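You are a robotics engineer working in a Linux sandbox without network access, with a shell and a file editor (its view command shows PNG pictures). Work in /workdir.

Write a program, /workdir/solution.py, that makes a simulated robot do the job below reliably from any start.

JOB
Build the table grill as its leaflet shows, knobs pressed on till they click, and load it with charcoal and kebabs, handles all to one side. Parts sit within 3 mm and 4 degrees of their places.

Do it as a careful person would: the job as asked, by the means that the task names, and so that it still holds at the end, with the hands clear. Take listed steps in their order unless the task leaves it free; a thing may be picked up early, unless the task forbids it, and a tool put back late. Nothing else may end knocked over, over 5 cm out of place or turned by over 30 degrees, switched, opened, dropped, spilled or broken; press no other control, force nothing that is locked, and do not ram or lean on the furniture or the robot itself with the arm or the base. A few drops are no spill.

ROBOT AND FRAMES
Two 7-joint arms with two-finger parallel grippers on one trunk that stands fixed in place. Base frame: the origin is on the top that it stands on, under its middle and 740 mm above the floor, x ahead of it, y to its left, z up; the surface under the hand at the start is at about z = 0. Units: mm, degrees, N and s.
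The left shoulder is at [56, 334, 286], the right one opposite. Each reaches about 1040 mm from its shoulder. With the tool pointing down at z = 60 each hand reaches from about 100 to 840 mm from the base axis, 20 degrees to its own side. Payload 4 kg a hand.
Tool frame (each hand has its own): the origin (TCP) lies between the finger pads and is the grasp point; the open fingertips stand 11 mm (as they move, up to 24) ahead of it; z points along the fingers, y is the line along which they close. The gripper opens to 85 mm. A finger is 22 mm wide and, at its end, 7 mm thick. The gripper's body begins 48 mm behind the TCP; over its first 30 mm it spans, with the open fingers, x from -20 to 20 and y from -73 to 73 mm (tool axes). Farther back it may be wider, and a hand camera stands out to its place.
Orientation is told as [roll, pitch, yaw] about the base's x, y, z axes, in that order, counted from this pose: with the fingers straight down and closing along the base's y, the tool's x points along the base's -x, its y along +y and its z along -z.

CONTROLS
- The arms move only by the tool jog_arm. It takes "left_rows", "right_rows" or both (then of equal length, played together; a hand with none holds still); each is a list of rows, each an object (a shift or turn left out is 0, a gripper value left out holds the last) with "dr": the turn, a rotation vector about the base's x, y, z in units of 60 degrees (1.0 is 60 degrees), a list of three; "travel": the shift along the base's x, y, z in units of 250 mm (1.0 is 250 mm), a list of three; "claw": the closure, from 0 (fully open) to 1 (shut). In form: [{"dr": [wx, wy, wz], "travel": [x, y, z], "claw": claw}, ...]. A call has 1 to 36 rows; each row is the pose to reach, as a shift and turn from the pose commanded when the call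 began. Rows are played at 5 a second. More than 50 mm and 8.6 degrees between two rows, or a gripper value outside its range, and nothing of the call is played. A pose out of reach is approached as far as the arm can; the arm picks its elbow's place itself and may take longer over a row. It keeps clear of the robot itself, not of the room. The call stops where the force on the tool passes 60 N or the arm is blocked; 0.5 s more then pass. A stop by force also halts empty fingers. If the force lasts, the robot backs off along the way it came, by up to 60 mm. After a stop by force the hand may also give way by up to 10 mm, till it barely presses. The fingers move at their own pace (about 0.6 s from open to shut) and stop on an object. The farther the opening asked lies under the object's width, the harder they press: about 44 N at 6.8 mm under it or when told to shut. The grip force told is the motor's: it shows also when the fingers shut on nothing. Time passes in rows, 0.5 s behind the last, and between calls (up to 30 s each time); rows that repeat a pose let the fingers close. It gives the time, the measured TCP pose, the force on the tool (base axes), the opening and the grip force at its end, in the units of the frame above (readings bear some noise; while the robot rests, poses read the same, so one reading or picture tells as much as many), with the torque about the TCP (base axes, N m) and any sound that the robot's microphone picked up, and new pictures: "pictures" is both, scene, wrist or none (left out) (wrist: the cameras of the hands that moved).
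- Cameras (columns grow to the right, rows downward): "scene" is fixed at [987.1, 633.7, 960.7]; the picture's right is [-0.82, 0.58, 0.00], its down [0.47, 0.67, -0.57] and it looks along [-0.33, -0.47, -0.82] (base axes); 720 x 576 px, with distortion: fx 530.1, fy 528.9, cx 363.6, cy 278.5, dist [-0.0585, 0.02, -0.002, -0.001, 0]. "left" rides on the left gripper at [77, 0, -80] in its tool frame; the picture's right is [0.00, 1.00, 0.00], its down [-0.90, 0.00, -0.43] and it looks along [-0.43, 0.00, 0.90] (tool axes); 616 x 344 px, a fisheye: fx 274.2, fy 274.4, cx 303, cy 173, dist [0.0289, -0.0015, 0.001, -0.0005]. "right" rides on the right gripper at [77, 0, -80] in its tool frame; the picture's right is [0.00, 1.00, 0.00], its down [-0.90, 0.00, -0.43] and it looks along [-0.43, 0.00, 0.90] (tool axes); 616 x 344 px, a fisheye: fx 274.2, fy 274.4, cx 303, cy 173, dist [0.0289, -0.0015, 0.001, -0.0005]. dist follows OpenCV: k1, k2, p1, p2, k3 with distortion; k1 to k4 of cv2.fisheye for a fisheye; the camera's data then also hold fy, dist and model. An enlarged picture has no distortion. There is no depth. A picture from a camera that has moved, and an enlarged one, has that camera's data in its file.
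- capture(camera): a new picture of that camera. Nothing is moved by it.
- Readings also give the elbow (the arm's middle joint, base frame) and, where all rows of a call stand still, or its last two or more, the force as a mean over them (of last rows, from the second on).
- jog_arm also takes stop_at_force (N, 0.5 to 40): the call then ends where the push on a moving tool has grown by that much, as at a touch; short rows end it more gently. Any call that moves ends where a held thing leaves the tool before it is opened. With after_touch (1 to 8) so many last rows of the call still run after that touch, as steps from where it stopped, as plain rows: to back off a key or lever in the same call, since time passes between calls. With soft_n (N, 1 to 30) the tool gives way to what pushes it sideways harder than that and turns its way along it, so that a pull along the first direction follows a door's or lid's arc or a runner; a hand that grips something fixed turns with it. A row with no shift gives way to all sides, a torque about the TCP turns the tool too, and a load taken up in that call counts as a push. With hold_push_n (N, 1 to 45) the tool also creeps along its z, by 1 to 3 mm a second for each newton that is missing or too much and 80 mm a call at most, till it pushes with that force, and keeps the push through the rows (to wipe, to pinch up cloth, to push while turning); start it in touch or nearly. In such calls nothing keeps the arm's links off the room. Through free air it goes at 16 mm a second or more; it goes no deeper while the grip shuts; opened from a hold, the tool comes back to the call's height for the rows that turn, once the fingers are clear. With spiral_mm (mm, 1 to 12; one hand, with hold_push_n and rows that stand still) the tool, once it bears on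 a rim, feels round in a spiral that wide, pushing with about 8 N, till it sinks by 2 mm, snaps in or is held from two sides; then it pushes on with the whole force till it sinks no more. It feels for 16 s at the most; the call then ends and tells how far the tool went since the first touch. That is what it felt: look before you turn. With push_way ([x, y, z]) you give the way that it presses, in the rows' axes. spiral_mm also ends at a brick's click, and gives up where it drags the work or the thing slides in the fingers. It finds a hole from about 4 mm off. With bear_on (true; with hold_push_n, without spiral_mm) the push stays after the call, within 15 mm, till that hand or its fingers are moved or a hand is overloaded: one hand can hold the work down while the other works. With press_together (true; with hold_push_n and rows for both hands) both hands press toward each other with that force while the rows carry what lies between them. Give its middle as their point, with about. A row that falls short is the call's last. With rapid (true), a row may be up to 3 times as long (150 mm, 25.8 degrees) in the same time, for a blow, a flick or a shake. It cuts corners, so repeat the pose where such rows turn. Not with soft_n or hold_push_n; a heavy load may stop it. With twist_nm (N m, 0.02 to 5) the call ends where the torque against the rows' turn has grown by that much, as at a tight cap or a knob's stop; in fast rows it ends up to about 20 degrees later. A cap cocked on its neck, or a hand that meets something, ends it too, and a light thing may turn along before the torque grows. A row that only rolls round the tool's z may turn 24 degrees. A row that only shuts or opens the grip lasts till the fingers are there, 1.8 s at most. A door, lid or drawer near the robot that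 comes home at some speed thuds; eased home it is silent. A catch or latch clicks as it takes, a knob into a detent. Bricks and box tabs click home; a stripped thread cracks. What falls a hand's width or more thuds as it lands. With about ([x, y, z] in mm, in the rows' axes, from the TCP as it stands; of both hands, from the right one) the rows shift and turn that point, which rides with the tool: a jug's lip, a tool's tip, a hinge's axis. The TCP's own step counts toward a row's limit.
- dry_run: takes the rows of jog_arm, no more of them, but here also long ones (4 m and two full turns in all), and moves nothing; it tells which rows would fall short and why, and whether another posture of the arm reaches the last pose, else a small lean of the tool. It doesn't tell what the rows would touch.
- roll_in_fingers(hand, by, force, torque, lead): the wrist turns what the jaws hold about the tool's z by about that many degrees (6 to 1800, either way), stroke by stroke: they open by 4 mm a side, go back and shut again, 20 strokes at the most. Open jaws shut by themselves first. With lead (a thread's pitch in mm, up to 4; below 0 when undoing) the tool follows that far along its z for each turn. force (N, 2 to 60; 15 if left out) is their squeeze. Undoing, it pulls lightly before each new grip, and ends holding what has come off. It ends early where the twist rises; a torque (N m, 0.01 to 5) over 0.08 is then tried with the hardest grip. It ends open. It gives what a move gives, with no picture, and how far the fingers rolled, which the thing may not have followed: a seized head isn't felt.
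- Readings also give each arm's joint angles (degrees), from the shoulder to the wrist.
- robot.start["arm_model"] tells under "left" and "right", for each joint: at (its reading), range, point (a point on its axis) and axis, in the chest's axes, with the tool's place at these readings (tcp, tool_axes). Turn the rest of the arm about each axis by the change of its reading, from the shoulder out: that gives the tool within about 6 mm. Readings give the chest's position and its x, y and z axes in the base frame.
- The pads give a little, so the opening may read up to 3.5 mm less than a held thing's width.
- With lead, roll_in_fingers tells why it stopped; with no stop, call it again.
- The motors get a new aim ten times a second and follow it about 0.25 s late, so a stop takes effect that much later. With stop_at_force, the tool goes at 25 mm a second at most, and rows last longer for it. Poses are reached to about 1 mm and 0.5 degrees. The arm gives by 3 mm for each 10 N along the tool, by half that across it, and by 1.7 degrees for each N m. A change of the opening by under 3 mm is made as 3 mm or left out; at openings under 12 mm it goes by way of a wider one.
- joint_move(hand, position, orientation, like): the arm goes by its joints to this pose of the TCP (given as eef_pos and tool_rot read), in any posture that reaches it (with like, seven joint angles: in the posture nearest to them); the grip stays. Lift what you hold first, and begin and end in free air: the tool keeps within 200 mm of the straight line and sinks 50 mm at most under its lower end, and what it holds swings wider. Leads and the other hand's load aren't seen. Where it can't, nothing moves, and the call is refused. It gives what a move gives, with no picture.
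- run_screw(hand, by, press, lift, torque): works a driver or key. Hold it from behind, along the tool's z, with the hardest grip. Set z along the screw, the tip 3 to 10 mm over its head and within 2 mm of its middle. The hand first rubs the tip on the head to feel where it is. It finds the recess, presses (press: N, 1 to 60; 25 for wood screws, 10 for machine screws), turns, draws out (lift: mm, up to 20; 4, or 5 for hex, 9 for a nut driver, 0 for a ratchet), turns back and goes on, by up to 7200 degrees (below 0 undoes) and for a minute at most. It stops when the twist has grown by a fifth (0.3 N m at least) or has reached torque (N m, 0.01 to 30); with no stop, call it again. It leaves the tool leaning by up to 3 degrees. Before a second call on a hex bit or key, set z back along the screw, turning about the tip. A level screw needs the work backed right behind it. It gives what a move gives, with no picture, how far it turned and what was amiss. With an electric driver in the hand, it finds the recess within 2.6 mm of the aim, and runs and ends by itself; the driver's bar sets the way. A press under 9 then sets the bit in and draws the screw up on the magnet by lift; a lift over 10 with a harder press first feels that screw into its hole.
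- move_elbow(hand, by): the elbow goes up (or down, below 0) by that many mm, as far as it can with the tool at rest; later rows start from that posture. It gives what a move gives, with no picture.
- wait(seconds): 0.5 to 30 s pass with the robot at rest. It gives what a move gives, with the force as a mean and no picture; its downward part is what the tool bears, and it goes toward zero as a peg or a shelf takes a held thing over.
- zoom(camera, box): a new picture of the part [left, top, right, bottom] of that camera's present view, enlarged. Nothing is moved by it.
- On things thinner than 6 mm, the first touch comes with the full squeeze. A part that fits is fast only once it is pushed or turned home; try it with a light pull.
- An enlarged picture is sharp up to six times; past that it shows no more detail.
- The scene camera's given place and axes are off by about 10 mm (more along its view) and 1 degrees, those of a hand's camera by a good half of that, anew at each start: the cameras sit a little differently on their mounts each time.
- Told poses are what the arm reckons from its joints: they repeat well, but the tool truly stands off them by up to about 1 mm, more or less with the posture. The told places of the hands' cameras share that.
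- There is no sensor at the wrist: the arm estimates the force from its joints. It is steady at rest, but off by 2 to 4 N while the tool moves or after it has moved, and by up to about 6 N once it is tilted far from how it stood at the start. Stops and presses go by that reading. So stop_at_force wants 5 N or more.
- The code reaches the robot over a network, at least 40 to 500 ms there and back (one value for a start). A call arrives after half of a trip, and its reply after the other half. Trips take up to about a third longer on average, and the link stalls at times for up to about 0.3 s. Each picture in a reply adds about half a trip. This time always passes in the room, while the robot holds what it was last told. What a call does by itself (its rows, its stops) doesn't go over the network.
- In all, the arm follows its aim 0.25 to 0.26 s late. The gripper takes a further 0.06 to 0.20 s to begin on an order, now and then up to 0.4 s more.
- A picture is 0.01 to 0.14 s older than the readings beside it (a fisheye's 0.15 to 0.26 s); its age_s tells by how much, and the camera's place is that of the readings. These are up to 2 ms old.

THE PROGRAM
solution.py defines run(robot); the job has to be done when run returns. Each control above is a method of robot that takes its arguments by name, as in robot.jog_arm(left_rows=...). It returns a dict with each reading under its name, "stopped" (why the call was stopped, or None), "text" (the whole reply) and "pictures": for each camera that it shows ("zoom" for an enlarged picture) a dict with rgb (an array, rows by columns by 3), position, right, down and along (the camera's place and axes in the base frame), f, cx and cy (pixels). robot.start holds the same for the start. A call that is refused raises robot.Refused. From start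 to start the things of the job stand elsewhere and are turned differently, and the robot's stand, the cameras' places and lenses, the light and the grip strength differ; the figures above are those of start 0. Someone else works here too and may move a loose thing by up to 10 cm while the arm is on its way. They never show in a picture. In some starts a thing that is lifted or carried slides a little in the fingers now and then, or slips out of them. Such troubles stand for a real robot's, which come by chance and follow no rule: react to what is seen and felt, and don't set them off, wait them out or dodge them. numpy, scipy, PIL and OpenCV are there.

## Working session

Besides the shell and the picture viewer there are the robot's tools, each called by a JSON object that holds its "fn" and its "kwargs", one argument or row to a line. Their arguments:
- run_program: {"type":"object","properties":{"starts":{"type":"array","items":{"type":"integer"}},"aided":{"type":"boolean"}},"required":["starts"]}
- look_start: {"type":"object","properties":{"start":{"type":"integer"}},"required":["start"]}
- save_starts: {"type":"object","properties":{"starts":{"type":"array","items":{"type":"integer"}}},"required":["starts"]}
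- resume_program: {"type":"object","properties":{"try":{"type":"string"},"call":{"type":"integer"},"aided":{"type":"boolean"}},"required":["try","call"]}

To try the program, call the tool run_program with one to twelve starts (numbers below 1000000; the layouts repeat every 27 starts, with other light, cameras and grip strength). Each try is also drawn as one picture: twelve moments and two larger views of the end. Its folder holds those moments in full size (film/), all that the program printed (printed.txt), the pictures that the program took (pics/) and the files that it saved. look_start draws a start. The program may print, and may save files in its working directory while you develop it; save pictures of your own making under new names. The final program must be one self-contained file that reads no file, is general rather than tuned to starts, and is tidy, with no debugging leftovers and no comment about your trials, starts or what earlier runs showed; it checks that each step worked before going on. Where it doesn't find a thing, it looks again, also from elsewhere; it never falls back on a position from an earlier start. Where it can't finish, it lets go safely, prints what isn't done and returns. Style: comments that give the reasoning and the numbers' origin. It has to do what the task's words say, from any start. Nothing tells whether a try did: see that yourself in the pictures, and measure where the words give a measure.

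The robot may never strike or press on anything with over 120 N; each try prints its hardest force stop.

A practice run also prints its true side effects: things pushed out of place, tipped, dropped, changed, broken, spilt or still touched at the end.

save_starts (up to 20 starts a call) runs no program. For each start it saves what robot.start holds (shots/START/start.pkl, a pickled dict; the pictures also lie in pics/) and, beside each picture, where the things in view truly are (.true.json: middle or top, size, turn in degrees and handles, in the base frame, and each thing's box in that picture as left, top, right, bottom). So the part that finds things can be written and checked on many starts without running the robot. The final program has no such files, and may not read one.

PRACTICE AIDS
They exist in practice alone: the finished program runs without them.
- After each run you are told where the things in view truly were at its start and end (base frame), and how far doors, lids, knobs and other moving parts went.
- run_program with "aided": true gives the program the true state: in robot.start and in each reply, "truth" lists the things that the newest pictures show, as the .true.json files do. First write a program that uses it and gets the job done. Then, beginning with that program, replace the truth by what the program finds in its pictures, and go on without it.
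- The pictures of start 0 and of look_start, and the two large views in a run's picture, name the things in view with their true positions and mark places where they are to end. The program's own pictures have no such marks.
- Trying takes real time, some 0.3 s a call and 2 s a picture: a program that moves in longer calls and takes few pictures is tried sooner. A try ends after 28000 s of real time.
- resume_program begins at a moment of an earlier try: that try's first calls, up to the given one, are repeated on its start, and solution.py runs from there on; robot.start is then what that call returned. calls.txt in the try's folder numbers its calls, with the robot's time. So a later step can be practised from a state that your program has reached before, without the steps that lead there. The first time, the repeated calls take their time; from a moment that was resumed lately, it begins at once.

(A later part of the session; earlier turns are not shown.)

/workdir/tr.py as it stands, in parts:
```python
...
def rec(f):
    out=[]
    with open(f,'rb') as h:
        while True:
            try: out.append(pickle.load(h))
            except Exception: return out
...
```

```bash
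cd /workdir; cat src/i_plan.py src/f_search.py; cat tr.py lg.sh dev/log.py dev/trace.py
```

```text
# ----------------------------------------------------------------------------
# Planning: which hand takes which part, by which grip, to which seat.
# ----------------------------------------------------------------------------
# The leaflet's steps in their order, with each part's seat in the frame's axes.
# The grate stands in the pan, the briquettes lie across the grate, and a
# skewer lies in a notch of each long wall.
SEATS = {
    "pan": [pose(z=PLATE_TOP)],
    "grate": [pose(z=32)],
    "long wall": [pose(0, s * PIN_Y, PLATE_TOP) for s in (-1, 1)],
    "short wall": [pose(s * PIN_X, 0, PLATE_TOP, 90) for s in (-1, 1)],
    "knob": [pose(a * PIN_X, b * PIN_Y, POST_TOP) for a in (-1, 1) for b in (-1, 1)],
    "briquette": [pose(u, 0, 42.5, 90) for u in (-84, -42, 0, 42, 84)],
    "kebab": [pose(u, 0, PLATE_TOP + WALL_HEIGHT - NOTCH_DEPTH - 10, 90) for u in NOTCHES],
}
HOVER = 60.0  # above a grip: the fingers are clear of the part, and the camera sees it


def turns(kind):
    """The turns about its z axis after which a part is the same."""
    return [pose(yaw=a) for a in range(0, 360, {"knob": 30, "kebab": 360}.get(kind, 180))]


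def clear_of_grill(kind, seat):
    """How far above its seat a part is clear of the pins, or of the knobs on them."""
    return PIN_TOP + (20 if kind in ("briquette", "kebab") else 12) - seat[2, 3]


class Grip:
    """The tool's pose in a part's frame. With the part resting on the table, the pads close on
    the spot (x, y), between the heights low and top, leaning about their closing line so that
    they still lie flat. Doubt is the cost of a hold that is less sure."""

    def __init__(self, spot, yaw, lean, low, top, width, opening, parting, shut=0.0, doubt=0.0, rest=pose()):
        self.width, self.opening, self.parting, self.shut, self.doubt = width, opening, parting, shut, doubt
        axes, a = pose(yaw=yaw) @ DOWN @ turn(y=lean), np.radians(abs(lean))
        # The pads' corners are rounded by 4.9 mm; the lower one comes to the height low.
        height = low + (tips_ahead(width) - 4.9) * np.cos(a) + (PAD_HALF - 4.9) * np.sin(a) + 4.9
        middle = (low + top) / 2
        self.tool = inverse(rest) @ shifted(axes, np.array([*spot, middle]) - (height - middle) / np.cos(a) * axes[:3, 2])

    def suits(self, shape):
        """Whether the open gripper and its camera stay off the part itself."""
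        points = apply(self.tool, np.r_[gripper(self.opening).points, CAMERA_HOUSING.points])
        return shape.distance(points, 10).min() > 1


def grips(spot, yaws, *sizes, most_lean=36, **more):
    return [Grip(spot, yaw, lean, *sizes, **more) for yaw in yaws for lean in range(-most_lean, most_lean + 1, 6)]


def rim_grips(half_width, *sizes):
    """A tray is held by the middle of its long rim, or off the middle if that is crowded."""
    return [grip for x in (0, -60, 60) for grip in grips((x, half_width), (0, 180), *sizes, doubt=abs(x) / 20)]


# Low, top, the part's width, the opening to take it and the opening to let it go.
GRIPS = {
    "pan": rim_grips(47.2, 6, 20, 1.6, 22, 14),
    "grate": rim_grips(46.5, 12, 26, 3, 22, 15),
    "long wall": grips((0, 0), (0,), 68, 90, 3, 22, 15),
    "short wall": grips((0, 0), (0,), 68, 90, 3, 22, 15),
    # A knob on its side is stood up by leaning one way to take it and the other way to seat it.
    "knob": grips((0, 0), (0,), 3, 18, 25, 42, 37, most_lean=54),
    "briquette": grips((0, 0), (90,), 13, 28, 54, 72, 59),  # the walls leave room for 59 only
    # From about 30 N on a kebab is squashed, even by its handle, and under 9 N it droops.
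    # The jaws press it with 3.5 N for each mm that the opening lies under its width.
    "kebab": [grip for x in (100, 110) for grip in grips((x, 0), (0, 180), 3, 18, 14, 32, 22, 8.5, doubt=x / 10 - 10)],
}
# These grips can't seat a part, but can bring it to a better place or turn it on its side.
SPARE_GRIPS = {
    "briquette": [grip for x in (0, -13, 13)
                  for grip in grips((x, 0), (0,), 4, 24, 33, 50, 45, doubt=1 + abs(x) / 10)],
    "knob": (grips((0, 0), (0,), 3, 18, 25, 42, 37, most_lean=54, rest=KNOB_ON_TOP)
             + grips((0, 0), (0,), 4, 21, 25, 42, 37, most_lean=24, rest=KNOB_ON_SIDE)
             + grips((0, 0), (90,), 4, 21, 18, 34, 30, most_lean=12, rest=KNOB_ON_SIDE)),
}


class Option:
    """One end of a move: a part or a seat, the symmetric turn it is taken in, and its cost."""

    def __init__(self, cost, item, turned):
        self.cost, self.item, self.turned = cost, item, turned


class Move:
    def __init__(self, hand, grip, pick, place):
        self.hand, self.grip, self.pick, self.place = hand, grip, pick, place
        idle = apart(hand.pose, PARKED[hand.side])[0] < 20
        self.cost = grip.doubt + pick.cost + place.cost + 0.4 * idle


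def cheapest(options):
    return min((o for o in options if o and o.cost < np.inf), key=lambda o: o.cost, default=None)


class Planner:
    """Options are tabled by way of holding, that is by (hand, grip). Tool poses near
    those at which something has just failed cost more."""

    def __init__(self, bench, kind, failed=()):
        self.bench, self.kind, self.failed = bench, kind, failed
        self.ways, self.spare_ways = ([(hand, grip) for grip in table.get(kind, []) if grip.suits(SHAPES[kind])
                                       for hand in bench.hands] for table in (GRIPS, SPARE_GRIPS))

    def cost(self, room, T, gap, rise):
        """How hard a tool pose is, with a straight rise from it; infinite if it can't be had."""
        if T[2, 2] > -0.5 or (strain := max(room.hand.strain(T), room.hand.strain(backed(T, rise)))) > 1:
            return np.inf
        clearance = np.inf
        for z in (0, 15, 35, 60, 130):
            if (clearance := min(clearance, room.clearance(backed(T, z), gap))) < 0.5:
                return np.inf
        # The hand's camera should see what is between the fingertips.
        blind = room.solids.hide(apply(T, [(0, 0, 10)]), (T @ MOUNT)[:3, 3])[0]
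        tried = sum(np.exp(-np.sum((apart(T, other) / np.array([100, 30])) ** 2)) for other in self.failed)
        return 2 * strain ** 2 + 4 / (clearance + 1) + (tilt_of(T) / 42) ** 2 + 1.5 * blind + tried

    def picks(self, ways, parts, *gone):
        """For each way of holding that allows one, the cheapest pick of one of the parts."""
        rooms = {(hand, part): self.bench.room(hand, part, *gone) for hand in self.bench.hands for part in parts}
        return {(hand, grip): option for hand, grip in ways if (option := cheapest(
            Option(self.cost(rooms[hand, part], part.pose @ turned @ grip.tool, self.bench.opening(grip, part), HOVER),
                   part, turned) for part in parts for turned in turns(self.kind)))}

    def places(self, ways, base, seat, rise, *gone):
        """The same for putting a part in a seat that is given in the axes of a base."""
        rooms = {hand: self.bench.room(hand, *gone) for hand in self.bench.hands}
        return {(hand, grip): option for hand, grip in ways if (option := cheapest(
            Option(self.cost(rooms[hand], base @ seat @ turned @ grip.tool, grip.parting, rise), seat, turned)
            for turned in turns(self.kind)))}

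    def on_frame(self, ways, seat, parts):
        return self.places(ways, self.bench.frame.pose, seat, clear_of_grill(self.kind, seat), *parts)

    @staticmethod
    def join(picks, places):
        return cheapest(Move(*way, picks[way], places[way]) for way in picks if way in places)

    def direct(self, parts, seats):
        """For each seat the cheapest move of one of the parts there, or None."""
        picks = self.picks(self.ways, parts)
        return [self.join(picks, self.on_frame(picks, seat, parts)) for seat in seats]

    def free_places(self, *gone):
        """Poses, in a random order, in which a part would rest on bare table with room round it."""
        shape, room = SHAPES[self.kind], self.bench.room(self.bench.hands[0], *gone)
        rests = [pose(), KNOB_ON_SIDE] if self.kind == "knob" else [] if "wall" in self.kind else [pose()]
        draws = np.random.default_rng(len(self.failed)).uniform((*REACHED_AREA[0], 0), (*REACHED_AREA[1], 360), (3000, 3))
        for (x, y, yaw), rest in zip(draws, itertools.cycle(rests)):
            T = pose(x, y, 0, yaw) @ rest
            if self.bench.table.distance(apply(T, shape.box)).max() < 0 and room.clearance_of(shape, T) > 10:
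                yield T

    def by_way_of_table(self, parts, seat):
        """A move to a free place on the table, from which a part can go on to a seat."""
        picks, onward = self.picks(self.ways + self.spare_ways, parts), self.on_frame(self.ways, seat, parts)
        gone = parts if len(parts) == 1 else []

        def moves():
            for T in itertools.islice(self.free_places(*gone), 200):
                first = self.join(picks, self.places(picks, pose(), T, HOVER, *gone))
                second = first and self.join(self.picks(onward, [Part(self.kind, T)], *gone), onward)
                if second:
                    first.cost += second.cost
                    yield first

        return cheapest(itertools.islice(moves(), 15)) if picks and onward else None


# ----------------------------------------------------------------------------
# Finding things. Pictures from several sides are laid onto a level plane; what
# lies at that height falls together, and the rest smears out.
# ----------------------------------------------------------------------------
REACHED_AREA = np.array([(170.0, -480.0), (930.0, 640.0)])  # all that the arms reach ahead


def ramp(value, zero, one):
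    return np.clip((value - zero) / (one - zero), 0, 1)


def tones(picture, colours):
    """How much colours look like each material. They are taken relative to the table's,
    the commonest bright colour, which cancels exposure and colour cast."""
    if not hasattr(picture, "white"):
        spots = box(*(np.arange(a, b, 20) for a, b in REACHED_AREA.T), (0,))
        seen = picture.sample(picture.project(spots[in_view(picture, spots)])[None])[0]
        picture.white = np.median(seen[seen.mean(1) >= np.percentile(seen.mean(1), 60)], 0)
    r, g, b = np.moveaxis(colours / picture.white, -1, 0)
    light = (r + g + b) / 3
    red, yellow = (r - g) / (light + 0.1), (g - b) / (light + 0.1)
    neutral = ramp(np.abs(red), 0.14, 0.07) * ramp(yellow, 0.16, 0.08)
    return {"black": ramp(light, 0.72, 0.52) * neutral,
            "coal": ramp(light, 0.55, 0.38) * neutral,
            "steel": np.maximum(ramp(light, 0.9, 0.7), ramp(yellow, -0.02, -0.07)) * ramp(light, 0.3, 0.45) * neutral,
            "green": ramp(red, -0.06, -0.14) * ramp(yellow, 0.0, 0.06),
            "meat": ramp(red, 0.2, 0.33) * ramp(yellow, 0.45, 0.33),
            "brass": ramp(yellow, 0.22, 0.4)}


def in_view(picture, points, screens=Solids()):
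    local = apply(inverse(picture.pose), points)
    # The fisheye's picture fades to black about 60 degrees off its axis.
    seen = picture.holds(picture.pixels(local), 2) & (unit(local)[:, 2] > np.cos(np.radians(58)))
    seen[seen] = ~(picture.robot + screens).hide(points[seen], picture.pose[:3, 3])
    return seen


def tone_at(points, tone, pictures, screens):
    """The mean of a tone at some points, over the pictures that show them, and how many do."""
    total, views = np.zeros(len(points)), np.zeros(len(points))
    for picture in pictures:
        seen = in_view(picture, points, screens)
        columns, rows = np.rint(picture.project(points[seen])).astype(int).T
        total[seen] += tones(picture, picture.smooth[rows, columns])[tone]
        views += seen
    return total / np.maximum(views, 1), views


class TopView:
    """The mean tones and edge directions of some pictures on the plane at a height."""

    STEP = 2.0

    def __init__(self, pictures, screens, area, height, tone):
        self.corner = area[0]
        xs, ys = (np.arange(a, b, self.STEP) for a, b in area.T)
        grid = np.stack(np.meshgrid(xs, ys, [height], indexing="ij"), -1)[:, :, 0]
        coarse = grid[1::3, 1::3]
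        total, self.views = np.zeros(grid.shape, np.float32), np.zeros(grid.shape[:2], np.float32)
        for picture in pictures:
            seen = in_view(picture, coarse.reshape(-1, 3), screens).reshape(coarse.shape[:2])
            if seen.any():
                seen = cv2.resize(seen.astype(np.float32), self.views.shape[::-1]) > 0.99
                colours = picture.sample(picture.project(grid))
                level = np.log(colours + 40)
                gx, gy = np.gradient(level, axis=(0, 1))
                # Edge directions are doubled, so that both sides of a line add up.
                doubled = np.mean((gx + 1j * gy) ** 2, -1)
                edge = doubled / (np.abs(doubled) + 0.04 ** 2)
                total += seen[..., None] * np.dstack([tones(picture, colours)[tone], edge.real, edge.imag])
                self.views += seen
        total /= np.maximum(self.views, 1)[..., None]
        self.tone, self.edges = total[..., 0].copy(), total[..., 1] + 1j * total[..., 2]

    def best_places(self, look, count):
        """The places, with yaw and score, where a look matches best."""
        best, yaws = np.zeros(self.views.shape, np.float32), np.zeros(self.views.shape)
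        for yaw in look.yaws:
            score = look.score(self, yaw)
            yaws[score > best], best = yaw, np.maximum(best, score)
        peaks = np.argwhere((best == cv2.dilate(best, np.ones((9, 9), np.uint8))) & (best > 0.15))
        peaks = sorted(map(tuple, peaks), key=lambda p: -best[p])[:count]
        return [(*(self.corner + self.STEP * np.array(p)), yaws[p], best[p]) for p in peaks]


class Look:
    """How a part looks from above: a rectangle of one tone at some height, with edges
    along all its sides, and with other tones in a margin round it."""

    def __init__(self, tone, height, length, width, margin=8.0):
        self.tone, self.height, self.margin = tone, height, margin
        self.half = np.array([length, width]) / 2
        # From one yaw to the next, the rectangle's ends move by 5 mm.
        self.yaws = np.linspace(0, 180, int(np.pi * length / 10), endpoint=False)

    def score(self, view, yaw):
        def mean(layer, where):
            return cv2.filter2D(layer, -1, np.float32(where / where.sum()), borderType=cv2.BORDER_CONSTANT)

        reach = int((np.linalg.norm(self.half) + self.margin) / view.STEP) + 3
        steps = np.arange(-reach, reach + 1) * view.STEP
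        z = (steps[:, None] + 1j * steps) * np.exp(-1j * np.radians(yaw))
        past_end, past_side = np.abs(z.real) - self.half[0], np.abs(z.imag) - self.half[1]
        outside = np.maximum(past_end, past_side)
        tone = mean(view.tone, outside < 0)
        if self.margin:
            tone *= 1 - mean(view.tone, (outside > 3) & (outside < 3 + self.margin))
        across = np.float32((view.edges * np.exp(-2j * np.radians(yaw))).real)
        border = np.abs(outside) < 3
        sides = [mean(-across, border & (past_side > past_end) & (s * z.imag > 0)) for s in (-1, 1)]
        if self.half[1] > 5:  # a wall is too thin to show its ends
            sides += [mean(across, border & (past_side <= past_end) & (s * z.real > 0)) for s in (-1, 1)]
        edges = np.prod(np.maximum(sides, 0.02), 0) ** (1 / len(sides))
        return np.sqrt(np.maximum(tone, 0) * edges)


LOOKS = {
    "frame": Look("black", PLATE_TOP, 274, 154),
    "pan": Look("steel", 19, 224, 96, margin=0),
    "grate": Look("black", 24, 224, 96),
    "long wall": Look("green", 94, 235, 4),
    "short wall": Look("green", 96, 116, 4),
    "kebab": Look("meat", 17, 96, 23),
    "briquette": Look("coal", 20, 54, 30),
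    "knob": Look("brass", 14, 22, 22),
}
import sys,pickle,re
def rec(f):
    out=[]
    with open(f,'rb') as h:
        while True:
            try: out.append(pickle.load(h))
            except Exception: return out
if __name__=='__main__':
    R=rec(f'runs/{sys.argv[1]}/trace.pkl')
    for n in map(int,sys.argv[2:]):
        name,kw,r=R[n];side='left' if 'left_rows' in kw else 'right'
        print(n,name,{k:(len(v) if 'rows' in k else v) for k,v in kw.items()})
        print('  ',' / '.join(l for l in r['text'].split('\n') if not re.match(r'chest|truth|(left|right)_(joint|elbow)|'+('right' if side=='left' else 'left')+'_',l))[:900])
#!/bin/bash
# lg.sh RUN FROM TO : compact log
awk -v a=$2 -v b=$3 '$1>=a && $1<=b' runs/$1/dev.log | grep -v "picked;\|play . {}\|find [lskbgp]" | sed 's/stop=stopped in row/STOP/; s/ (.* hand): the force on the tool changed by as mu.*  err/ err/; s/  */ /g' | cut -c1-${4:-190}
# ---- development only: logs what the program does ----
import time as _t
_L=open('dev.log','w') if __name__!='dv' else None
def _log(*a):
    n=globals().get('REC');s='%3d'%n.n if n else ''
    print(s,*a,file=_L,flush=True)
_FITS=[];_S={}
def _wrap(cls,name,before=None,after=None):
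    f=getattr(cls,name)
    def g(*a,**k):
        if before: before(*a,**k)
        try: r=f(*a,**k)
        except Trouble as e:
            if not hasattr(e,'told'): e.told=1;_log('TROUBLE in',name,str(e)[:110],_sup() if _FITS else '',_FITS and '%.2f'%_FITS[-1].support_across());_shot('trouble')
            raise
        if after: after(r,*a,**k)
        return r
    setattr(cls,name,g)
def _p(T): return '[%.1f %.1f %.1f | %.1f %.1f]'%(*T[:3,3],yaw_of(T),np.degrees(np.arccos(np.clip(T[2,2],-1,1))))
def _f(v): return '['+' '.join('%.1f'%x for x in v)+']'
def _shot(tag,fit=None):
    fit=fit or (_FITS and _FITS[-1])
    if not fit or not fit.sights: return
    out={}
    for s in fit.sights:
        im=out.setdefault(id(s.picture),(255*(np.clip(s.picture.smooth[:,:,::-1],0,255)/255.)**.7).astype(np.uint8).copy())
        for p,h in zip(s.pixels,getattr(s,'hits',np.zeros(len(s.pixels)))): cv2.circle(im,tuple(np.round(p*16).astype(int)),16,(0,255,0) if h else (0,0,255),-1,cv2.LINE_AA,4)
    ims=list(out.values())[:3];H=max(i.shape[0] for i in ims)
    import os;os.makedirs('fits',exist_ok=True)
    cv2.imwrite('fits/%04d_%s.jpg'%(REC.n,tag),np.hstack([np.pad(i,((0,H-i.shape[0]),(0,0),(0,0))) for i in ims]))
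_wrap(Fit,'__init__',after=lambda r,s,*a,**k:(_FITS.append(s),len(_FITS)>45 and _FITS.pop(0)))
def _sup(f=None): f=f or _FITS[-1];return ' '.join('%.2f/%d'%(f.support_of([s]),s.outline.sum()) for s in f.sights[:12])
def _play(r,h,poses,gap=None,**o):
    heard=REC.last.get('heard') or ''
    if o or not r or heard or gap in (0,8.5):
        _log('   play',h.side[0],o and list(o.values()),'stop=%s'%str(h.stopped)[:70] if not r else '',heard,'err',_f(h.pose[:3,3]-poses[-1][:3,3]),'F',_f(h.force),'M',_f(np.array(REC.last[h.side+'_ft_torque'])*10),'gap',h.gap,'G %.0f'%h.squeeze)
_wrap(Hand,'play',after=_play)
_wrap(Hand,'swing_elbow',lambda h,p:_S.update(e=h.elbow.copy(),f=h.elbow_fault(h.angles,p),T=h.pose),lambda r,h,p:_log('   swing',h.side,_f(_S['e']),'->',_f(h.elbow),'fault %.0f -> %.0f'%(_S['f'],h.elbow_fault(h.angles,p))))
def _rd(r,h,reply):
    import re
    m=re.findall(r'.*leant.*',reply.get('text',''))
    if m: _log('   LEANT',m,_f(h.elbow))
_wrap(Hand,'read',after=_rd)
_wrap(Bench,'drive',after=lambda r,b,h,T,g:apart(h.pose,T)[0]>2 and _log('   drive missed',_f(h.pose[:3,3]-T[:3,3])))
_sg=Survey.suggest
def _suggest(s,k,c,p,o,lift=0):
    r=sorted(_sg(s,k,c,p,o,lift),key=lambda r:-r[0]);_log('suggest',k,lift,' '.join('%.2f'%a+_f([*q.pose[:2,3],yaw_of(q.pose)]) for a,q in r[:c+1]));return r
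Survey.suggest=_suggest
_wrap(Survey,'find_leaflet',after=lambda r,s,*a:_log('leaflet',[_p(p.pose) for p in s.bench.all('leaflet')]))
_wrap(Survey,'calibrate',after=lambda r,s:_log('calibrated',_p(s.bench.frame.pose),[_f(h.camera.offset) for h in s.bench.hands]))
_wrap(Survey,'find_frame_again',lambda s,p:_S.update(F=s.bench.frame.pose),lambda r,s,p:_log('frame again',_f(difference(_S['F'],s.bench.frame.pose)),'%.2f'%_FITS[-1].support))
_wrap(Survey,'is_there',after=lambda r,s,p,pics:(not r or _FITS[-1].support<.7) and _log('   is_there',r,p.kind,_p(p.pose),'%.2f %.2f'%(_FITS[-1].support,_FITS[-1].support_across()),'tone',_S.get('tone')))
def _tone(r,part,pictures,screens):
    t,v=tone_at((part.samples()+part.middle)/2,LOOKS[part.kind].tone,pictures,screens);_S['tone']='%.2f'%(t@v/max(v.sum(),1))
    if r and t@v<.45*v.sum(): _log('   weak tone',part.kind,_S['tone'])
_wrap(Survey,'has_its_tone',after=_tone);Survey.has_its_tone=staticmethod(Survey.has_its_tone)
def _insp(r,s,p):
    n=len(ways_to_lie(p));fs=_FITS[-3*n:][2::3];best=max(fs,key=lambda f:f.merit())
    _log('inspect',r,p.kind,_p(_S['I']),'->',_p(p.pose),_sup(best),'tone',_S.get('tone'),'merits',[int(f.merit()) for f in fs],'cpu %.0f'%_t.process_time());_shot('inspect',best)
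_wrap(Survey,'inspect',lambda s,p:_S.update(I=p.pose),_insp)
def _b4pick(j,h,g,p): _S['T']=p.pose.copy();_log('PICK',p.kind,h.side,_p(p.pose),'lean %.0f'%tilt_of(p.pose@g.tool),'/ %.0f'%np.degrees(np.arccos(-g.tool[2,2])),'w',g.width,'cpu %.0f'%_t.process_time())
_wrap(Job,'pick',_b4pick,lambda r,j,h,g,p:(_log('   picked; moved',_f(difference(_S['T'],p.pose)),_sup()),_shot('pick')))
def _b4m(j,pics,p,*a): _S['T']=p.pose.copy();_S['F']=j.bench.frame.pose.copy();_S['piv']=a[2].copy()
def _true_off(p,place):
    tr=REC.last.get('truth',[]);fr=[t for t in tr if 'frame' in t['name']]
    c=p.middle;near=[t for t in tr if np.linalg.norm(t['centre']-c)<12 and p.kind.split()[0][:4] in t['name']]
    if not fr or not near: return ''
    f=pose(*fr[0]['centre'][:2],0,fr[0]['yaw']+180*(abs(wrap(fr[0]['yaw']-yaw_of(_S['J'].bench.frame.pose)))>90));d=apply(inverse(f),near[0]['centre'])-p.corners(place).mean(0)
    return 'TRUE '+_f(d)+' (meas '+_f(apply(inverse(_S['J'].bench.frame.pose),c)-p.corners(place).mean(0))+') tilt %s'%near[0].get('tilt')
def _am(r,j,pics,p,*a):
    F=j.bench.frame.pose;h=[h for h in j.bench.hands if h.load is p];_S['J']=j
    place=min((s@t for s in j.seats[p.kind] for t in turns(p.kind)),key=lambda s:sum(apart(F@s,p.pose)))
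    _log('   measure',('in hand '+_f(difference(_S['piv'],p.pose@inverse(_S['T'])@_S['piv']))+' F '+_f(h[0].force)) if h else ('REVIEW ' if len(pics)>2 else 'SEATED ')+_f(difference(F@place,p.pose))+' '+_true_off(p,place),'frame',_f(difference(_S['F'],F)[[0,1,2,5]]),_sup(),'' if r else 'LOST');_shot('held' if h else 'seated%d'%len(_FITS[-1].sights) if len(pics)<3 else 'review%d'%(p.middle[1]))
_wrap(Job,'measure',_b4m,_am)
def _al(r,j,h,p): _log('   locate %.1f'%r,_f(difference(_S['L'],p.pose)[[0,1,5]]),_sup(),'across %.2f'%_FITS[-1].support_across())
_wrap(Job,'locate',lambda j,h,p:_S.update(L=p.pose.copy()),_al)
_TR=[]
def _truth(r):
    for t in r.get('truth',[]):
        v=np.r_[t['centre'],t['yaw'] or 0,t.get('tilt') or 0]
        if not any(n==t['name'] and np.abs(v-o).max()<2.5 for n,o in _TR):
            _TR.append((t['name'],v))
            if REC.n>45: _log('      ~',t['name'],_f(v))
for _n in ('advance','recover'): _wrap(Job,_n)
_wrap(Survey,'first_look')
_wrap(Job,'set_down',lambda j,h,p:_log('   down at',_p(p)))
_wrap(Job,'seat',lambda j,h,s,p:_log('   to',_p(p)))
# ---- development only: records every call; can replay an earlier record first ----
import pickle as _pk, time as _tm, os as _os
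np.set_printoptions(precision=2,suppress=True,linewidth=170)
def _pack(r):
    r=dict(r)
    if 'pictures' in r: r['pictures']={k:{**p,'rgb':cv2.imencode('.png',np.ascontiguousarray(p['rgb']),[cv2.IMWRITE_PNG_COMPRESSION,1])[1]} for k,p in r['pictures'].items()}
    return r
def _unpack(r):
    r=dict(r)
    if 'pictures' in r: r['pictures']={k:{**p,'rgb':cv2.imdecode(p['rgb'],1)} for k,p in r['pictures'].items()}
    return r
def _records(f):
    out=[]
    with open(f,'rb') as h:
        while True:
            try: out.append(_pk.load(h))
            except Exception: return out
class EndOfRecord(BaseException): pass
class Recorder:
    def __init__(s,robot,old=None,upto=0,write=True):
        s.robot=robot;s.n=0;s.old=_records(old)[:upto+1] if old else []
        s.Refused=robot.Refused if robot else type('Refused',(Exception,),{})
        s.f=open('trace.pkl','wb') if write else None
        s.start=_unpack(s.old[0][2]) if s.old else robot.start
        s.last=s.start;s._put('start',{},s.start)
    def _put(s,name,kw,r):
        if s.f: _pk.dump((name,kw,_pack(r)),s.f);s.f.flush()
    def __getattr__(s,name):
        def call(**kw):
            s.n+=1
            if s.n<len(s.old):
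                if s.old[s.n][0]!=name: raise EndOfRecord(f'call {s.n}: {name} but recorded {s.old[s.n][0]}')
                kw,r=s.old[s.n][1],_unpack(s.old[s.n][2])
            elif s.robot is None: raise EndOfRecord(f'call {s.n}: {name} {str(kw)[:200]}')
            else: r=getattr(s.robot,name)(**kw)
            s._put(name,kw,r);s.last=r
            if '_truth' in globals(): _truth(r)
            return r
        return call
REPLAY=None
_run=run
def run(robot):
    global REC
    REC=Recorder(robot,*(REPLAY or ()))
    t=_tm.time()
    try: _run(REC)
    finally: print('real %.0f s, cpu %.0f s, %d calls'%(_tm.time()-t,_tm.process_time(),REC.n))
```

```bash
cd /workdir; ./lg.sh 024_start7 225 300 220; python tr.py 024_start7 252 253 254 255 256 257 258 259 260 261 262 | cut -c1-620
```

```text
227 locate 0.7 [0.5 0.5 -0.0] 0.95/40 across 0.71
228 play r [9.0] err [0.5 0.1 0.3] F [0.3 0.8 1.8] M [-1.8 0.0 0.6] gap 42.0 G 0
229 locate 0.1 [-0.1 0.0 -0.0] 1.00/42 across 0.95
230 to [125.0 65.0 109.0 | -90.0 0.0]
234 measure in hand [-0.3 -0.3 -1.2 0.1 -0.7 0.1] F [-0.9 0.5 0.2] frame [-1.0 -0.6 0.4 0.0] 1.00/27 0.96/147 1.00/24 0.84/311 
236 play r [9.0] err [0.2 0.4 2.5] F [-1.1 0.0 4.8] M [-0.4 -1.1 0.0] gap 23.1 G 38
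241 play r [9.0] STOP 1 err [0.8 0.7 9.1] F [-0.5 0.3 1.8] M [-0.8 0.5 1.0] gap 0.0 G 27
242 play r [35, [0, 0, -1]] snap err [-0.5 -0.2 -1.4] F [-8.6 -11.1 35.2] M [-3.7 4.8 1.2] gap 0.0 G 28
243 PICK knob left [665.3 165.5 0.0 | -150.0 0.0] lean 12 / 12 w 25 cpu 72
246 locate 1.3 [1.3 0.2 -0.0] 1.00/40 across 0.98
247 play l [9.0] err [-0.3 0.4 -0.0] F [4.3 1.5 0.5] M [-3.5 5.6 -0.3] gap 42.3 G 0
248 locate 0.4 [-0.4 0.2 -0.0] 1.00/42 across 0.92
249 to [-125.0 65.0 109.0 | 90.0 0.0]
252 measure in hand [-0.9 0.1 -0.8 -0.2 0.0 0.0] F [4.2 1.5 -0.9] frame [1.8 0.5 -0.4 0.0] 1.00/41 0.87/104 1.00/15 0.81/324 
254 play l [9.0] err [0.3 -0.5 2.6] F [2.5 2.0 4.3] M [-4.1 5.2 0.7] gap 24.9 G 38
259 play l [9.0] STOP 1 err [-0.1 0.2 9.3] F [1.6 2.2 -0.2] M [-3.9 4.4 0.9] gap 0.0 G 28
260 play l [35, [0, 0, -1]] err [0.7 0.1 -0.9] F [-7.5 10.8 34.2] M [-1.9 5.2 1.4] gap 0.0 G 28
261 play l [45, [0, 0, -1]] err [0.7 0.1 -1.0] F [-10.6 13.6 44.8] M [-1.3 5.4 1.7] gap 0.0 G 28
262 TROUBLE in seat a knob doesn't click 1.00/41 0.87/104 1.00/15 0.81/324 0.86
283 frame again [0.0 -0.0 -0.0 0.0 0.0 0.0] 0.86
283 is_there True leaflet [349.6 24.4 0.0 | -2.4 0.0] 0.69 0.80 tone None
283 suggest knob 0 
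283 suggest knob 20 
283 suggest knob 45 
283 suggest knob 109 0.59[488.2 -61.2 60.0]
283 TROUBLE in advance a knob isn't to be seen 1.00/11 1.00/42 1.00/40 0.95/40 0.98
252 zoom {'camera': 'scene', 'box': [305.16745357225415, 187.16496139592078, 466.98793873316936, 348.6973307343225]}
   3.57 times; it has an f, cx and cy of its own
253 jog_arm {'left_rows': 2}
   t: 540.5 / left_eef_pos: [492.3, -61.3, 152.2] / left_tool_rot: [-0.3, -11.9, 179.9] / left_force: [2.9, 2.6, -1.0] / left_ft_torque: [-0.58, 0.44, -0.05] / left_finger_gap: 24.9 / left_grasp_force: 38.0 / left joints allow a turn about the tool's z of: [230.0, -160.0]
254 jog_arm {'left_rows': 11, 'stop_at_force': 9.0}
   t: 543.3 / left_eef_pos: [492.0, -61.7, 136.2] / left_tool_rot: [-0.2, -11.9, 179.9] / left_force: [2.5, 2.0, 4.3] / left_ft_torque: [-0.41, 0.52, 0.07] / left_finger_gap: 24.9 / left_grasp_force: 37.5 / left joints allow a turn about the tool's z of: [230.0, -160.0]
255 jog_arm {'left_rows': 2}
   t: 544.7 / left_eef_pos: [491.9, -61.3, 133.5] / left_tool_rot: [-0.2, -11.9, 179.9] / left_force: [3.0, 2.9, -0.4] / left_mean force: [2.75, 2.48, 1.16] / left_ft_torque: [-0.51, 0.43, 0.2] / left_finger_gap: 36.9 / left_grasp_force: 0.1 / left joints allow a turn about the tool's z of: [230.0, -160.0]
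256 jog_arm {'left_rows': 2}
   t: 545.7 / left_eef_pos: [491.9, -61.9, 164.0] / left_tool_rot: [-0.2, -11.9, 179.9] / left_force: [3.9, 1.9, -0.3] / left_ft_torque: [-0.33, 0.48, 0.11] / left_finger_gap: 36.9 / left_grasp_force: 0.1 / left joints allow a turn about the tool's z of: [230.0, -160.0]
257 jog_arm {'left_rows': 2}
   t: 547.1 / left_eef_pos: [491.9, -62.0, 163.9] / left_tool_rot: [-0.2, -11.9, 179.9] / left_force: [4.0, 1.9, -0.3] / left_mean force: [3.9, 1.86, -0.33] / left_ft_torque: [-0.33, 0.49, 0.12] / left_finger_gap: 0.0 / left_grasp_force: 30.2 / left joints allow a turn about the tool's z of: [230.0, -160.0]
258 jog_arm {'left_rows': 2}
   t: 548.1 / left_eef_pos: [484.9, -60.1, 158.2] / left_tool_rot: [-0.2, -11.9, 179.9] / left_force: [2.4, 2.6, 0.4] / left_ft_torque: [-0.42, 0.35, 0.14] / left_finger_gap: 0.0 / left_grasp_force: 30.8 / left joints allow a turn about the tool's z of: [230.0, -160.0]
259 jog_arm {'left_rows': 1, 'stop_at_force': 9.0}
   t: 549.5 / left_eef_pos: [484.8, -61.0, 153.7] / left_tool_rot: [-0.2, -11.9, 179.9] / left_force: [1.6, 2.2, -0.2] / left_ft_torque: [-0.39, 0.44, 0.09] / left_finger_gap: 0.0 / left_grasp_force: 28.0 / left joints allow a turn about the tool's z of: [230.0, -160.0] / stopped in row 1 (left hand): the force on the tool changed by as much as was asked; the commanded pose now lies on the row's line, as far along as the tool got
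260 jog_arm {'left_rows': 8, 'hold_push_n': 35, 'push_way': [0, 0, -1]}
   t: 551.7 / left_eef_pos: [485.5, -60.9, 152.8] / left_tool_rot: [0.0, -11.4, 179.9] / left_force: [-7.5, 10.8, 34.2] / left_mean force: [-5.38, 8.94, 26.99] / left_ft_torque: [-0.19, 0.52, 0.14] / left_finger_gap: 0.0 / left_grasp_force: 28.5 / left joints allow a turn about the tool's z of: [240.0, -160.0]
261 jog_arm {'left_rows': 8, 'hold_push_n': 45, 'push_way': [0, 0, -1]}
   t: 554.0 / left_eef_pos: [485.5, -60.9, 152.7] / left_tool_rot: [0.1, -11.3, 179.9] / left_force: [-10.6, 13.6, 44.8] / left_mean force: [-10.37, 13.35, 43.8] / left_ft_torque: [-0.13, 0.54, 0.17] / left_finger_gap: 0.0 / left_grasp_force: 28.1 / left joints allow a turn about the tool's z of: [240.0, -160.0]
262 jog_arm {'left_rows': 3}
   t: 555.2 / left_eef_pos: [485.4, -61.2, 183.1] / left_tool_rot: [0.1, -11.3, 179.9] / left_force: [3.0, 1.8, -0.5] / left_ft_torque: [-0.39, 0.5, 0.02] / left_finger_gap: 0.0 / left_grasp_force: 30.7 / left joints allow a turn about the tool's z of: [230.0, -160.0]
```

```bash
cd /workdir; cat > t50.py <<'E'
import sys,glob,numpy as np
from tr import rec
for d in sorted(glob.glob('runs/0*_start*')):
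    if int(d[5:8])<14: continue
    try: R=rec(d+'/trace.pkl')
    except Exception: continue
    for n,(name,kw,r) in enumerate(R):
        if kw.get('hold_push_n') and name=='jog_arm':
            s='left' if 'left_rows' in kw else 'right'
            p=R[n-1][2]
            print(d[5:],n,s[0],kw['hold_push_n'],'rot',np.round(r[s+'_tool_rot'],0),'z %.1f -> %.1f'%(p[s+'_eef_pos'][2],r[s+'_eef_pos'][2]),'dxy',np.round(np.array(r[s+'_eef_pos'])-p[s+'_eef_pos'],1)[:2],'F',r[s+'_force'],r.get('heard'), 'prevheard',[R[k][2].get('heard') for k in range(n-8,n) if R[k][2].get('heard')])
E
python t50.py 2>&1 | tail -90; cat runs/024_start7/printed.txt | tail -30; ls runs/024_start7
```

```text
015_start0 194 l 35 rot [-1. 10. 64.] z 154.6 -> 153.0 dxy [-0.1  0. ] F [-9.4, 8.0, 34.2] snap prevheard []
015_start0 213 l 35 rot [ -1.  10. 124.] z 154.1 -> 152.9 dxy [-0.5  0.1] F [-10.6, 3.0, 33.9] snap prevheard []
015_start1 157 l 35 rot [ -1.  12. 151.] z 153.9 -> 152.4 dxy [ 0.4 -0.3] F [-13.2, 2.8, 34.1] snap prevheard []
015_start1 176 l 35 rot [   1.   12. -149.] z 153.6 -> 152.4 dxy [ 0.  -0.2] F [-11.4, 8.2, 35.9] snap prevheard []
015_start1 196 r 35 rot [   0.   12. -119.] z 153.3 -> 151.9 dxy [-0.2  0. ] F [-9.2, -12.5, 34.7] snap prevheard []
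015_start1 216 l 35 rot [   0.    0. -179.] z 152.0 -> 150.6 dxy [-0.5  0.1] F [-8.8, 9.4, 35.2] snap prevheard []
016_start0 158 l 35 rot [-0.  4. 64.] z 153.7 -> 151.9 dxy [0.  0.2] F [-13.8, 4.3, 35.2] snap prevheard []
016_start0 177 l 35 rot [-0.  4. 64.] z 153.6 -> 152.1 dxy [ 0.1 -0.1] F [-14.7, 8.8, 35.2] snap prevheard []
016_start0 197 l 35 rot [ -1. -12.  34.] z 154.4 -> 152.9 dxy [-0.8 -0.3] F [-8.4, 8.9, 35.6] snap prevheard []
016_start0 216 l 35 rot [ -1.  12. 124.] z 154.4 -> 152.9 dxy [-0.1  0.1] F [-11.3, 3.4, 36.1] snap prevheard []
016_start1 186 l 35 rot [-1. 11. 61.] z 153.7 -> 152.2 dxy [-0.3  0. ] F [-11.3, 5.4, 35.4] snap prevheard []
016_start1 205 l 35 rot [  0.  11. 121.] z 153.8 -> 152.4 dxy [-0.3  0.2] F [-12.3, 3.0, 34.2] snap prevheard []
016_start1 225 r 35 rot [ -0.  11. 121.] z 153.4 -> 151.7 dxy [-0.2 -0.1] F [-8.7, -4.3, 33.8] snap prevheard []
016_start1 245 l 35 rot [-1.  0. 91.] z 152.0 -> 150.8 dxy [ 0.4 -0.4] F [-11.7, 9.5, 35.0] snap prevheard []
016_start2 232 l 35 rot [  0.   6. 157.] z 152.7 -> 151.2 dxy [-0.3  0. ] F [-8.8, 1.5, 34.7] snap prevheard []
016_start3 160 l 35 rot [ -0.   0. 179.] z 151.3 -> 150.0 dxy [ 0.8 -0.2] F [-9.0, 2.0, 35.2] snap prevheard []
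016_start3 179 l 35 rot [  0.  -6. 179.] z 152.5 -> 150.8 dxy [-0.1  0. ] F [-7.5, 1.0, 35.0] snap prevheard []
016_start3 198 l 35 rot [   1.   11. -151.] z 152.8 -> 151.4 dxy [ 1.1 -0.9] F [-10.2, 7.3, 35.8] snap prevheard []
016_start3 217 l 35 rot [-0. -5. 89.] z 152.4 -> 150.7 dxy [ 0.  -0.4] F [-5.7, 7.3, 34.8] snap prevheard []
017_start10 159 r 35 rot [   0.   18. -120.] z 154.7 -> 153.3 dxy [0.2 0.1] F [-9.5, -9.3, 34.0] snap prevheard []
017_start10 178 r 35 rot [  1.   5. -91.] z 153.2 -> 151.9 dxy [-0.2 -0.1] F [-8.8, -11.0, 35.5] snap prevheard []
017_start10 199 r 35 rot [ -0.  23. 119.] z 154.7 -> 153.3 dxy [0.1 0.1] F [-9.6, -3.5, 35.9] snap prevheard []
017_start10 219 l 35 rot [  0.  24. 180.] z 154.2 -> 152.7 dxy [0. 0.] F [-14.1, 9.7, 35.6] snap prevheard []
017_start11 162 l 35 rot [  0.   6. 177.] z 152.5 -> 151.0 dxy [0.1 0.4] F [-13.5, 0.3, 34.9] snap prevheard []
017_start11 181 l 35 rot [   1.   11. -153.] z 153.3 -> 151.7 dxy [ 0.2 -0.6] F [-13.1, 4.6, 34.1] snap prevheard []
017_start11 200 l 35 rot [-0. -0. 87.] z 151.7 -> 150.2 dxy [-0.5  0.1] F [-12.6, 6.2, 35.5] snap prevheard []
017_start11 219 l 35 rot [ -0.  24. 117.] z 154.0 -> 152.6 dxy [0.2 0.6] F [-9.7, 1.3, 35.8] snap prevheard []
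017_start4 159 l 35 rot [   0.   -6. -156.] z 152.6 -> 151.1 dxy [0.7 0.5] F [-12.6, 3.0, 35.3] snap prevheard []
017_start4 178 l 35 rot [  0.  -6. -96.] z 152.9 -> 151.4 dxy [-0.2  0.2] F [-11.4, 7.3, 34.6] snap prevheard []
017_start4 197 l 35 rot [-0. -6. 84.] z 152.9 -> 151.7 dxy [-0.3 -0.8] F [-8.9, 7.7, 33.9] None prevheard []
017_start4 198 l 45 rot [-0. -6. 84.] z 151.7 -> 151.0 dxy [-0.1  1. ] F [-11.9, 12.3, 45.7] snap prevheard []
017_start4 217 l 35 rot [ -0.  24. 114.] z 154.4 -> 152.5 dxy [-0.2 -0.3] F [-8.6, 1.1, 35.1] snap prevheard []
017_start5 163 l 35 rot [ -0.  -5. 120.] z 152.8 -> 151.5 dxy [-0.4  0.4] F [-13.3, 4.9, 34.6] snap prevheard []
017_start5 182 l 35 rot [  0.  -6. -90.] z 153.0 -> 151.5 dxy [0.  0.3] F [-12.7, 8.3, 34.6] snap prevheard []
017_start5 201 l 35 rot [ -1.   5. 120.] z 152.7 -> 151.4 dxy [-0.2  0. ] F [-12.0, 2.2, 34.3] snap prevheard []
017_start5 220 l 35 rot [   0.   -6. -180.] z 153.1 -> 151.3 dxy [-0.6  0.1] F [-11.4, 10.4, 34.6] snap prevheard []
017_start6 158 l 35 rot [   1.   -6. -150.] z 153.1 -> 152.0 dxy [0.7 0.1] F [-13.1, 0.8, 34.8] None prevheard []
017_start6 159 l 45 rot [   1.   -5. -150.] z 152.0 -> 151.1 dxy [ 1.4 -0.1] F [-15.7, 1.8, 44.9] snap prevheard []
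017_start6 179 l 35 rot [  0.  -7. -90.] z 153.3 -> 152.0 dxy [0. 0.] F [-13.6, 6.6, 34.3] snap prevheard []
017_start6 262 r 35 rot [  0. -12.   0.] z 153.4 -> 151.7 dxy [-0.5  0.3] F [-9.6, -13.3, 34.6] snap prevheard []
017_start6 281 r 35 rot [  0.  24. 120.] z 154.2 -> 152.7 dxy [-0.3 -0.1] F [-8.1, -7.4, 35.2] snap prevheard []
017_start7 160 l 35 rot [-1.  0. 90.] z 152.0 -> 150.5 dxy [ 0.8 -0.2] F [-10.5, 5.3, 36.1] snap prevheard []
017_start7 179 l 35 rot [  0. -18. -91.] z 154.2 -> 152.8 dxy [0.  0.3] F [-7.5, 8.6, 35.1] snap prevheard []
017_start7 200 r 35 rot [  1. -18.  -0.] z 153.0 -> 151.8 dxy [-0.2 -0.1] F [-9.5, -11.4, 34.4] snap prevheard []
017_start7 220 l 35 rot [  0. -12. -91.] z 153.9 -> 152.2 dxy [-0.4  0.1] F [-6.7, 6.4, 34.6] snap prevheard []
017_start8 206 l 35 rot [   0.    0. -180.] z 152.2 -> 150.8 dxy [0.1 0. ] F [-12.7, 0.5, 35.5] snap prevheard []
017_start8 225 l 35 rot [   0.   17. -150.] z 154.4 -> 153.0 dxy [-0.2  0. ] F [-11.8, 4.5, 35.6] snap prevheard []
017_start8 245 r 35 rot [   0.   12. -120.] z 153.7 -> 152.7 dxy [0.  0.1] F [-12.5, -14.4, 34.0] snap prevheard []
017_start9 160 l 35 rot [  0.   0. 179.] z 151.7 -> 150.3 dxy [ 0.6 -0.1] F [-12.9, 2.3, 35.7] snap prevheard []
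017_start9 179 l 35 rot [ -1. -12.  29.] z 153.5 -> 152.2 dxy [ 0.6 -0.4] F [-9.4, 8.4, 34.7] snap prevheard []
017_start9 198 l 35 rot [ -0.  11. 119.] z 153.4 -> 152.0 dxy [ 0.1 -0.2] F [-10.4, 2.6, 35.1] snap prevheard []
017_start9 217 l 35 rot [-1. 30. 89.] z 153.9 -> 152.5 dxy [-0.1 -0.3] F [-7.6, 8.1, 35.2] snap prevheard []
018_start13 155 r 35 rot [  -0.   18. -144.] z 153.8 -> 152.4 dxy [0.9 0.1] F [-12.0, -11.6, 34.9] snap prevheard []
018_start13 174 r 35 rot [   0.   11. -114.] z 153.3 -> 151.7 dxy [-0.2 -0.1] F [-8.7, -10.9, 34.9] snap prevheard []
018_start13 194 l 35 rot [  0.  -7. -84.] z 153.0 -> 151.5 dxy [0.  0.1] F [-10.8, 7.9, 35.0] snap prevheard []
018_start13 213 l 35 rot [ -0.  12. 126.] z 153.4 -> 151.8 dxy [-0.2  0.1] F [-10.1, 9.3, 35.5] snap prevheard []
018_start14 217 l 35 rot [ -0.  18. 145.] z 153.5 -> 152.3 dxy [0.3 0. ] F [-14.7, 1.2, 35.5] snap prevheard []
018_start14 236 l 35 rot [  0.   5. -95.] z 152.6 -> 151.0 dxy [0.  0.4] F [-12.0, 1.1, 34.7] snap prevheard []
018_start15 180 l 35 rot [  0.  -0. 180.] z 151.8 -> 150.5 dxy [-0.5  0.2] F [-14.4, 2.2, 34.4] snap prevheard []
018_start15 199 l 35 rot [  0.  12. 120.] z 153.5 -> 152.1 dxy [ 0.1 -0.1] F [-11.4, 7.7, 35.3] snap prevheard []
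018_start15 218 l 35 rot [ -0.  19. 120.] z 154.0 -> 152.4 dxy [-0.5  0.3] F [-14.8, 10.9, 34.8] snap prevheard []
018_start15 238 r 35 rot [ 1. -6.  0.] z 153.5 -> 152.2 dxy [-0.6  0. ] F [-7.8, -10.3, 34.3] snap prevheard []
018_start16 162 l 35 rot [ -0.  -0. 179.] z 150.5 -> 149.2 dxy [-0.3  0.3] F [-13.2, 3.1, 36.0] snap prevheard []
018_start16 181 l 35 rot [ -1. -12.  29.] z 152.5 -> 151.0 dxy [-0.3  0.2] F [-11.1, 7.1, 35.0] snap prevheard []
018_start16 200 l 35 rot [ -0.  12. 118.] z 152.7 -> 151.3 dxy [ 0.1 -0.5] F [-10.1, 8.2, 35.8] snap prevheard []
018_start16 220 r 35 rot [   0.    6. -121.] z 153.0 -> 151.5 dxy [0.4 0.1] F [-7.9, -8.7, 34.5] snap prevheard []
018_start17 219 l 35 rot [-0.  5. 60.] z 153.0 -> 151.4 dxy [-0.1  0.3] F [-10.4, 3.4, 36.4] snap prevheard []
018_start17 238 l 35 rot [   0.    5. -149.] z 153.4 -> 151.8 dxy [-0.1 -0.3] F [-8.5, 7.7, 35.8] snap prevheard []
018_start17 257 l 35 rot [   1.   12. -149.] z 153.9 -> 152.6 dxy [-0.5  0. ] F [-11.0, 5.0, 35.1] snap prevheard []
018_start17 276 l 35 rot [   0.   -6. -150.] z 153.3 -> 151.9 dxy [-0.4 -0.5] F [-8.4, 2.8, 34.3] snap prevheard []
018_start7 182 l 35 rot [  0.   0. 180.] z 151.8 -> 150.6 dxy [-0.4  0.3] F [-7.3, 4.3, 34.8] snap prevheard []
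018_start7 201 l 35 rot [  0. -11. -91.] z 153.1 -> 152.1 dxy [-0.3 -0.4] F [-6.9, 7.6, 35.9] snap prevheard []
018_start7 222 r 35 rot [  1. -18.  -0.] z 152.9 -> 151.5 dxy [-0.3  0.2] F [-11.1, -10.5, 35.7] snap prevheard []
018_start7 242 l 35 rot [  0. -12. -91.] z 153.9 -> 152.1 dxy [0.7 0. ] F [-6.9, 8.4, 35.8] snap prevheard []
024_start12 266 l 35 rot [ -0. -12.  31.] z 152.2 -> 150.8 dxy [-0.3  0.3] F [-11.9, 8.8, 35.3] snap prevheard []
024_start12 283 l 35 rot [   0.   -6. -118.] z 151.8 -> 150.0 dxy [-0.1 -0.1] F [-11.4, 2.2, 35.0] snap prevheard []
024_start12 300 l 35 rot [ -0.  18. 121.] z 152.8 -> 151.1 dxy [-0.5  0. ] F [-10.6, 8.1, 35.5] snap prevheard []
024_start12 317 l 35 rot [ -0.  24. 121.] z 153.5 -> 151.9 dxy [-0.2  0.1] F [-7.2, 1.1, 34.8] snap prevheard []
024_start18 213 l 35 rot [   0.    6. -180.] z 152.7 -> 151.4 dxy [0.1 0.6] F [-11.3, 6.6, 34.5] snap prevheard []
024_start18 230 l 35 rot [ -0.  12. 120.] z 153.5 -> 152.1 dxy [-0.1  0.6] F [-11.0, 9.6, 34.8] snap prevheard []
024_start18 247 l 35 rot [  0.  18. 150.] z 154.0 -> 152.4 dxy [0.  0.1] F [-13.9, 1.7, 36.0] snap prevheard []
024_start19 425 l 35 rot [ -0.   6. 166.] z 152.2 -> 150.7 dxy [-0.2  0.1] F [-11.9, 4.5, 34.2] snap prevheard []
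024_start19 442 l 35 rot [ -0.  -5. 136.] z 152.0 -> 150.3 dxy [-0.1  0. ] F [-8.4, 11.5, 35.3] snap prevheard []
024_start19 459 l 35 rot [ -0.  18. 106.] z 153.9 -> 152.5 dxy [0.2 0.2] F [-8.4, 5.2, 35.8] snap prevheard []
024_start19 477 r 35 rot [ -0.  -5. 166.] z 152.7 -> 151.2 dxy [-0.3  0. ] F [-9.5, -5.6, 35.3] snap prevheard []
024_start7 206 l 35 rot [ -0.   5. 119.] z 152.7 -> 151.3 dxy [ 0.2 -0.7] F [-7.3, 9.8, 35.7] snap prevheard []
024_start7 223 l 35 rot [   0.   -5. -150.] z 152.9 -> 151.3 dxy [1.2 0.3] F [-7.6, 4.6, 34.5] snap prevheard []
024_start7 242 r 35 rot [  0. -18.  -0.] z 153.0 -> 151.6 dxy [-0.5 -0.2] F [-8.6, -11.1, 35.2] snap prevheard []
024_start7 260 l 35 rot [  0. -11. 180.] z 153.7 -> 152.8 dxy [0.7 0.1] F [-7.5, 10.8, 34.2] None prevheard []
024_start7 261 l 45 rot [  0. -11. 180.] z 152.8 -> 152.7 dxy [0. 0.] F [-10.6, 13.6, 44.8] None prevheard []
Trouble: a knob doesn't click
Trouble: a knob isn't to be seen
Trouble: a knob isn't to be seen
Trouble: a knob isn't to be seen
Trouble: a knob isn't to be seen
Trouble: a knob isn't to be seen
Trouble: a knob isn't to be seen
Trouble: a knob isn't to be seen
Trouble: a knob isn't to be seen
Trouble: a knob isn't to be seen
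Not done: 1 x knob, 5 x briquette, 4 x kebab
real 1375 s, cpu 116 s, 457 calls
calls.txt
dev.log
film
film.png
fits
pics
printed.txt
solution.py
trace.pkl
```

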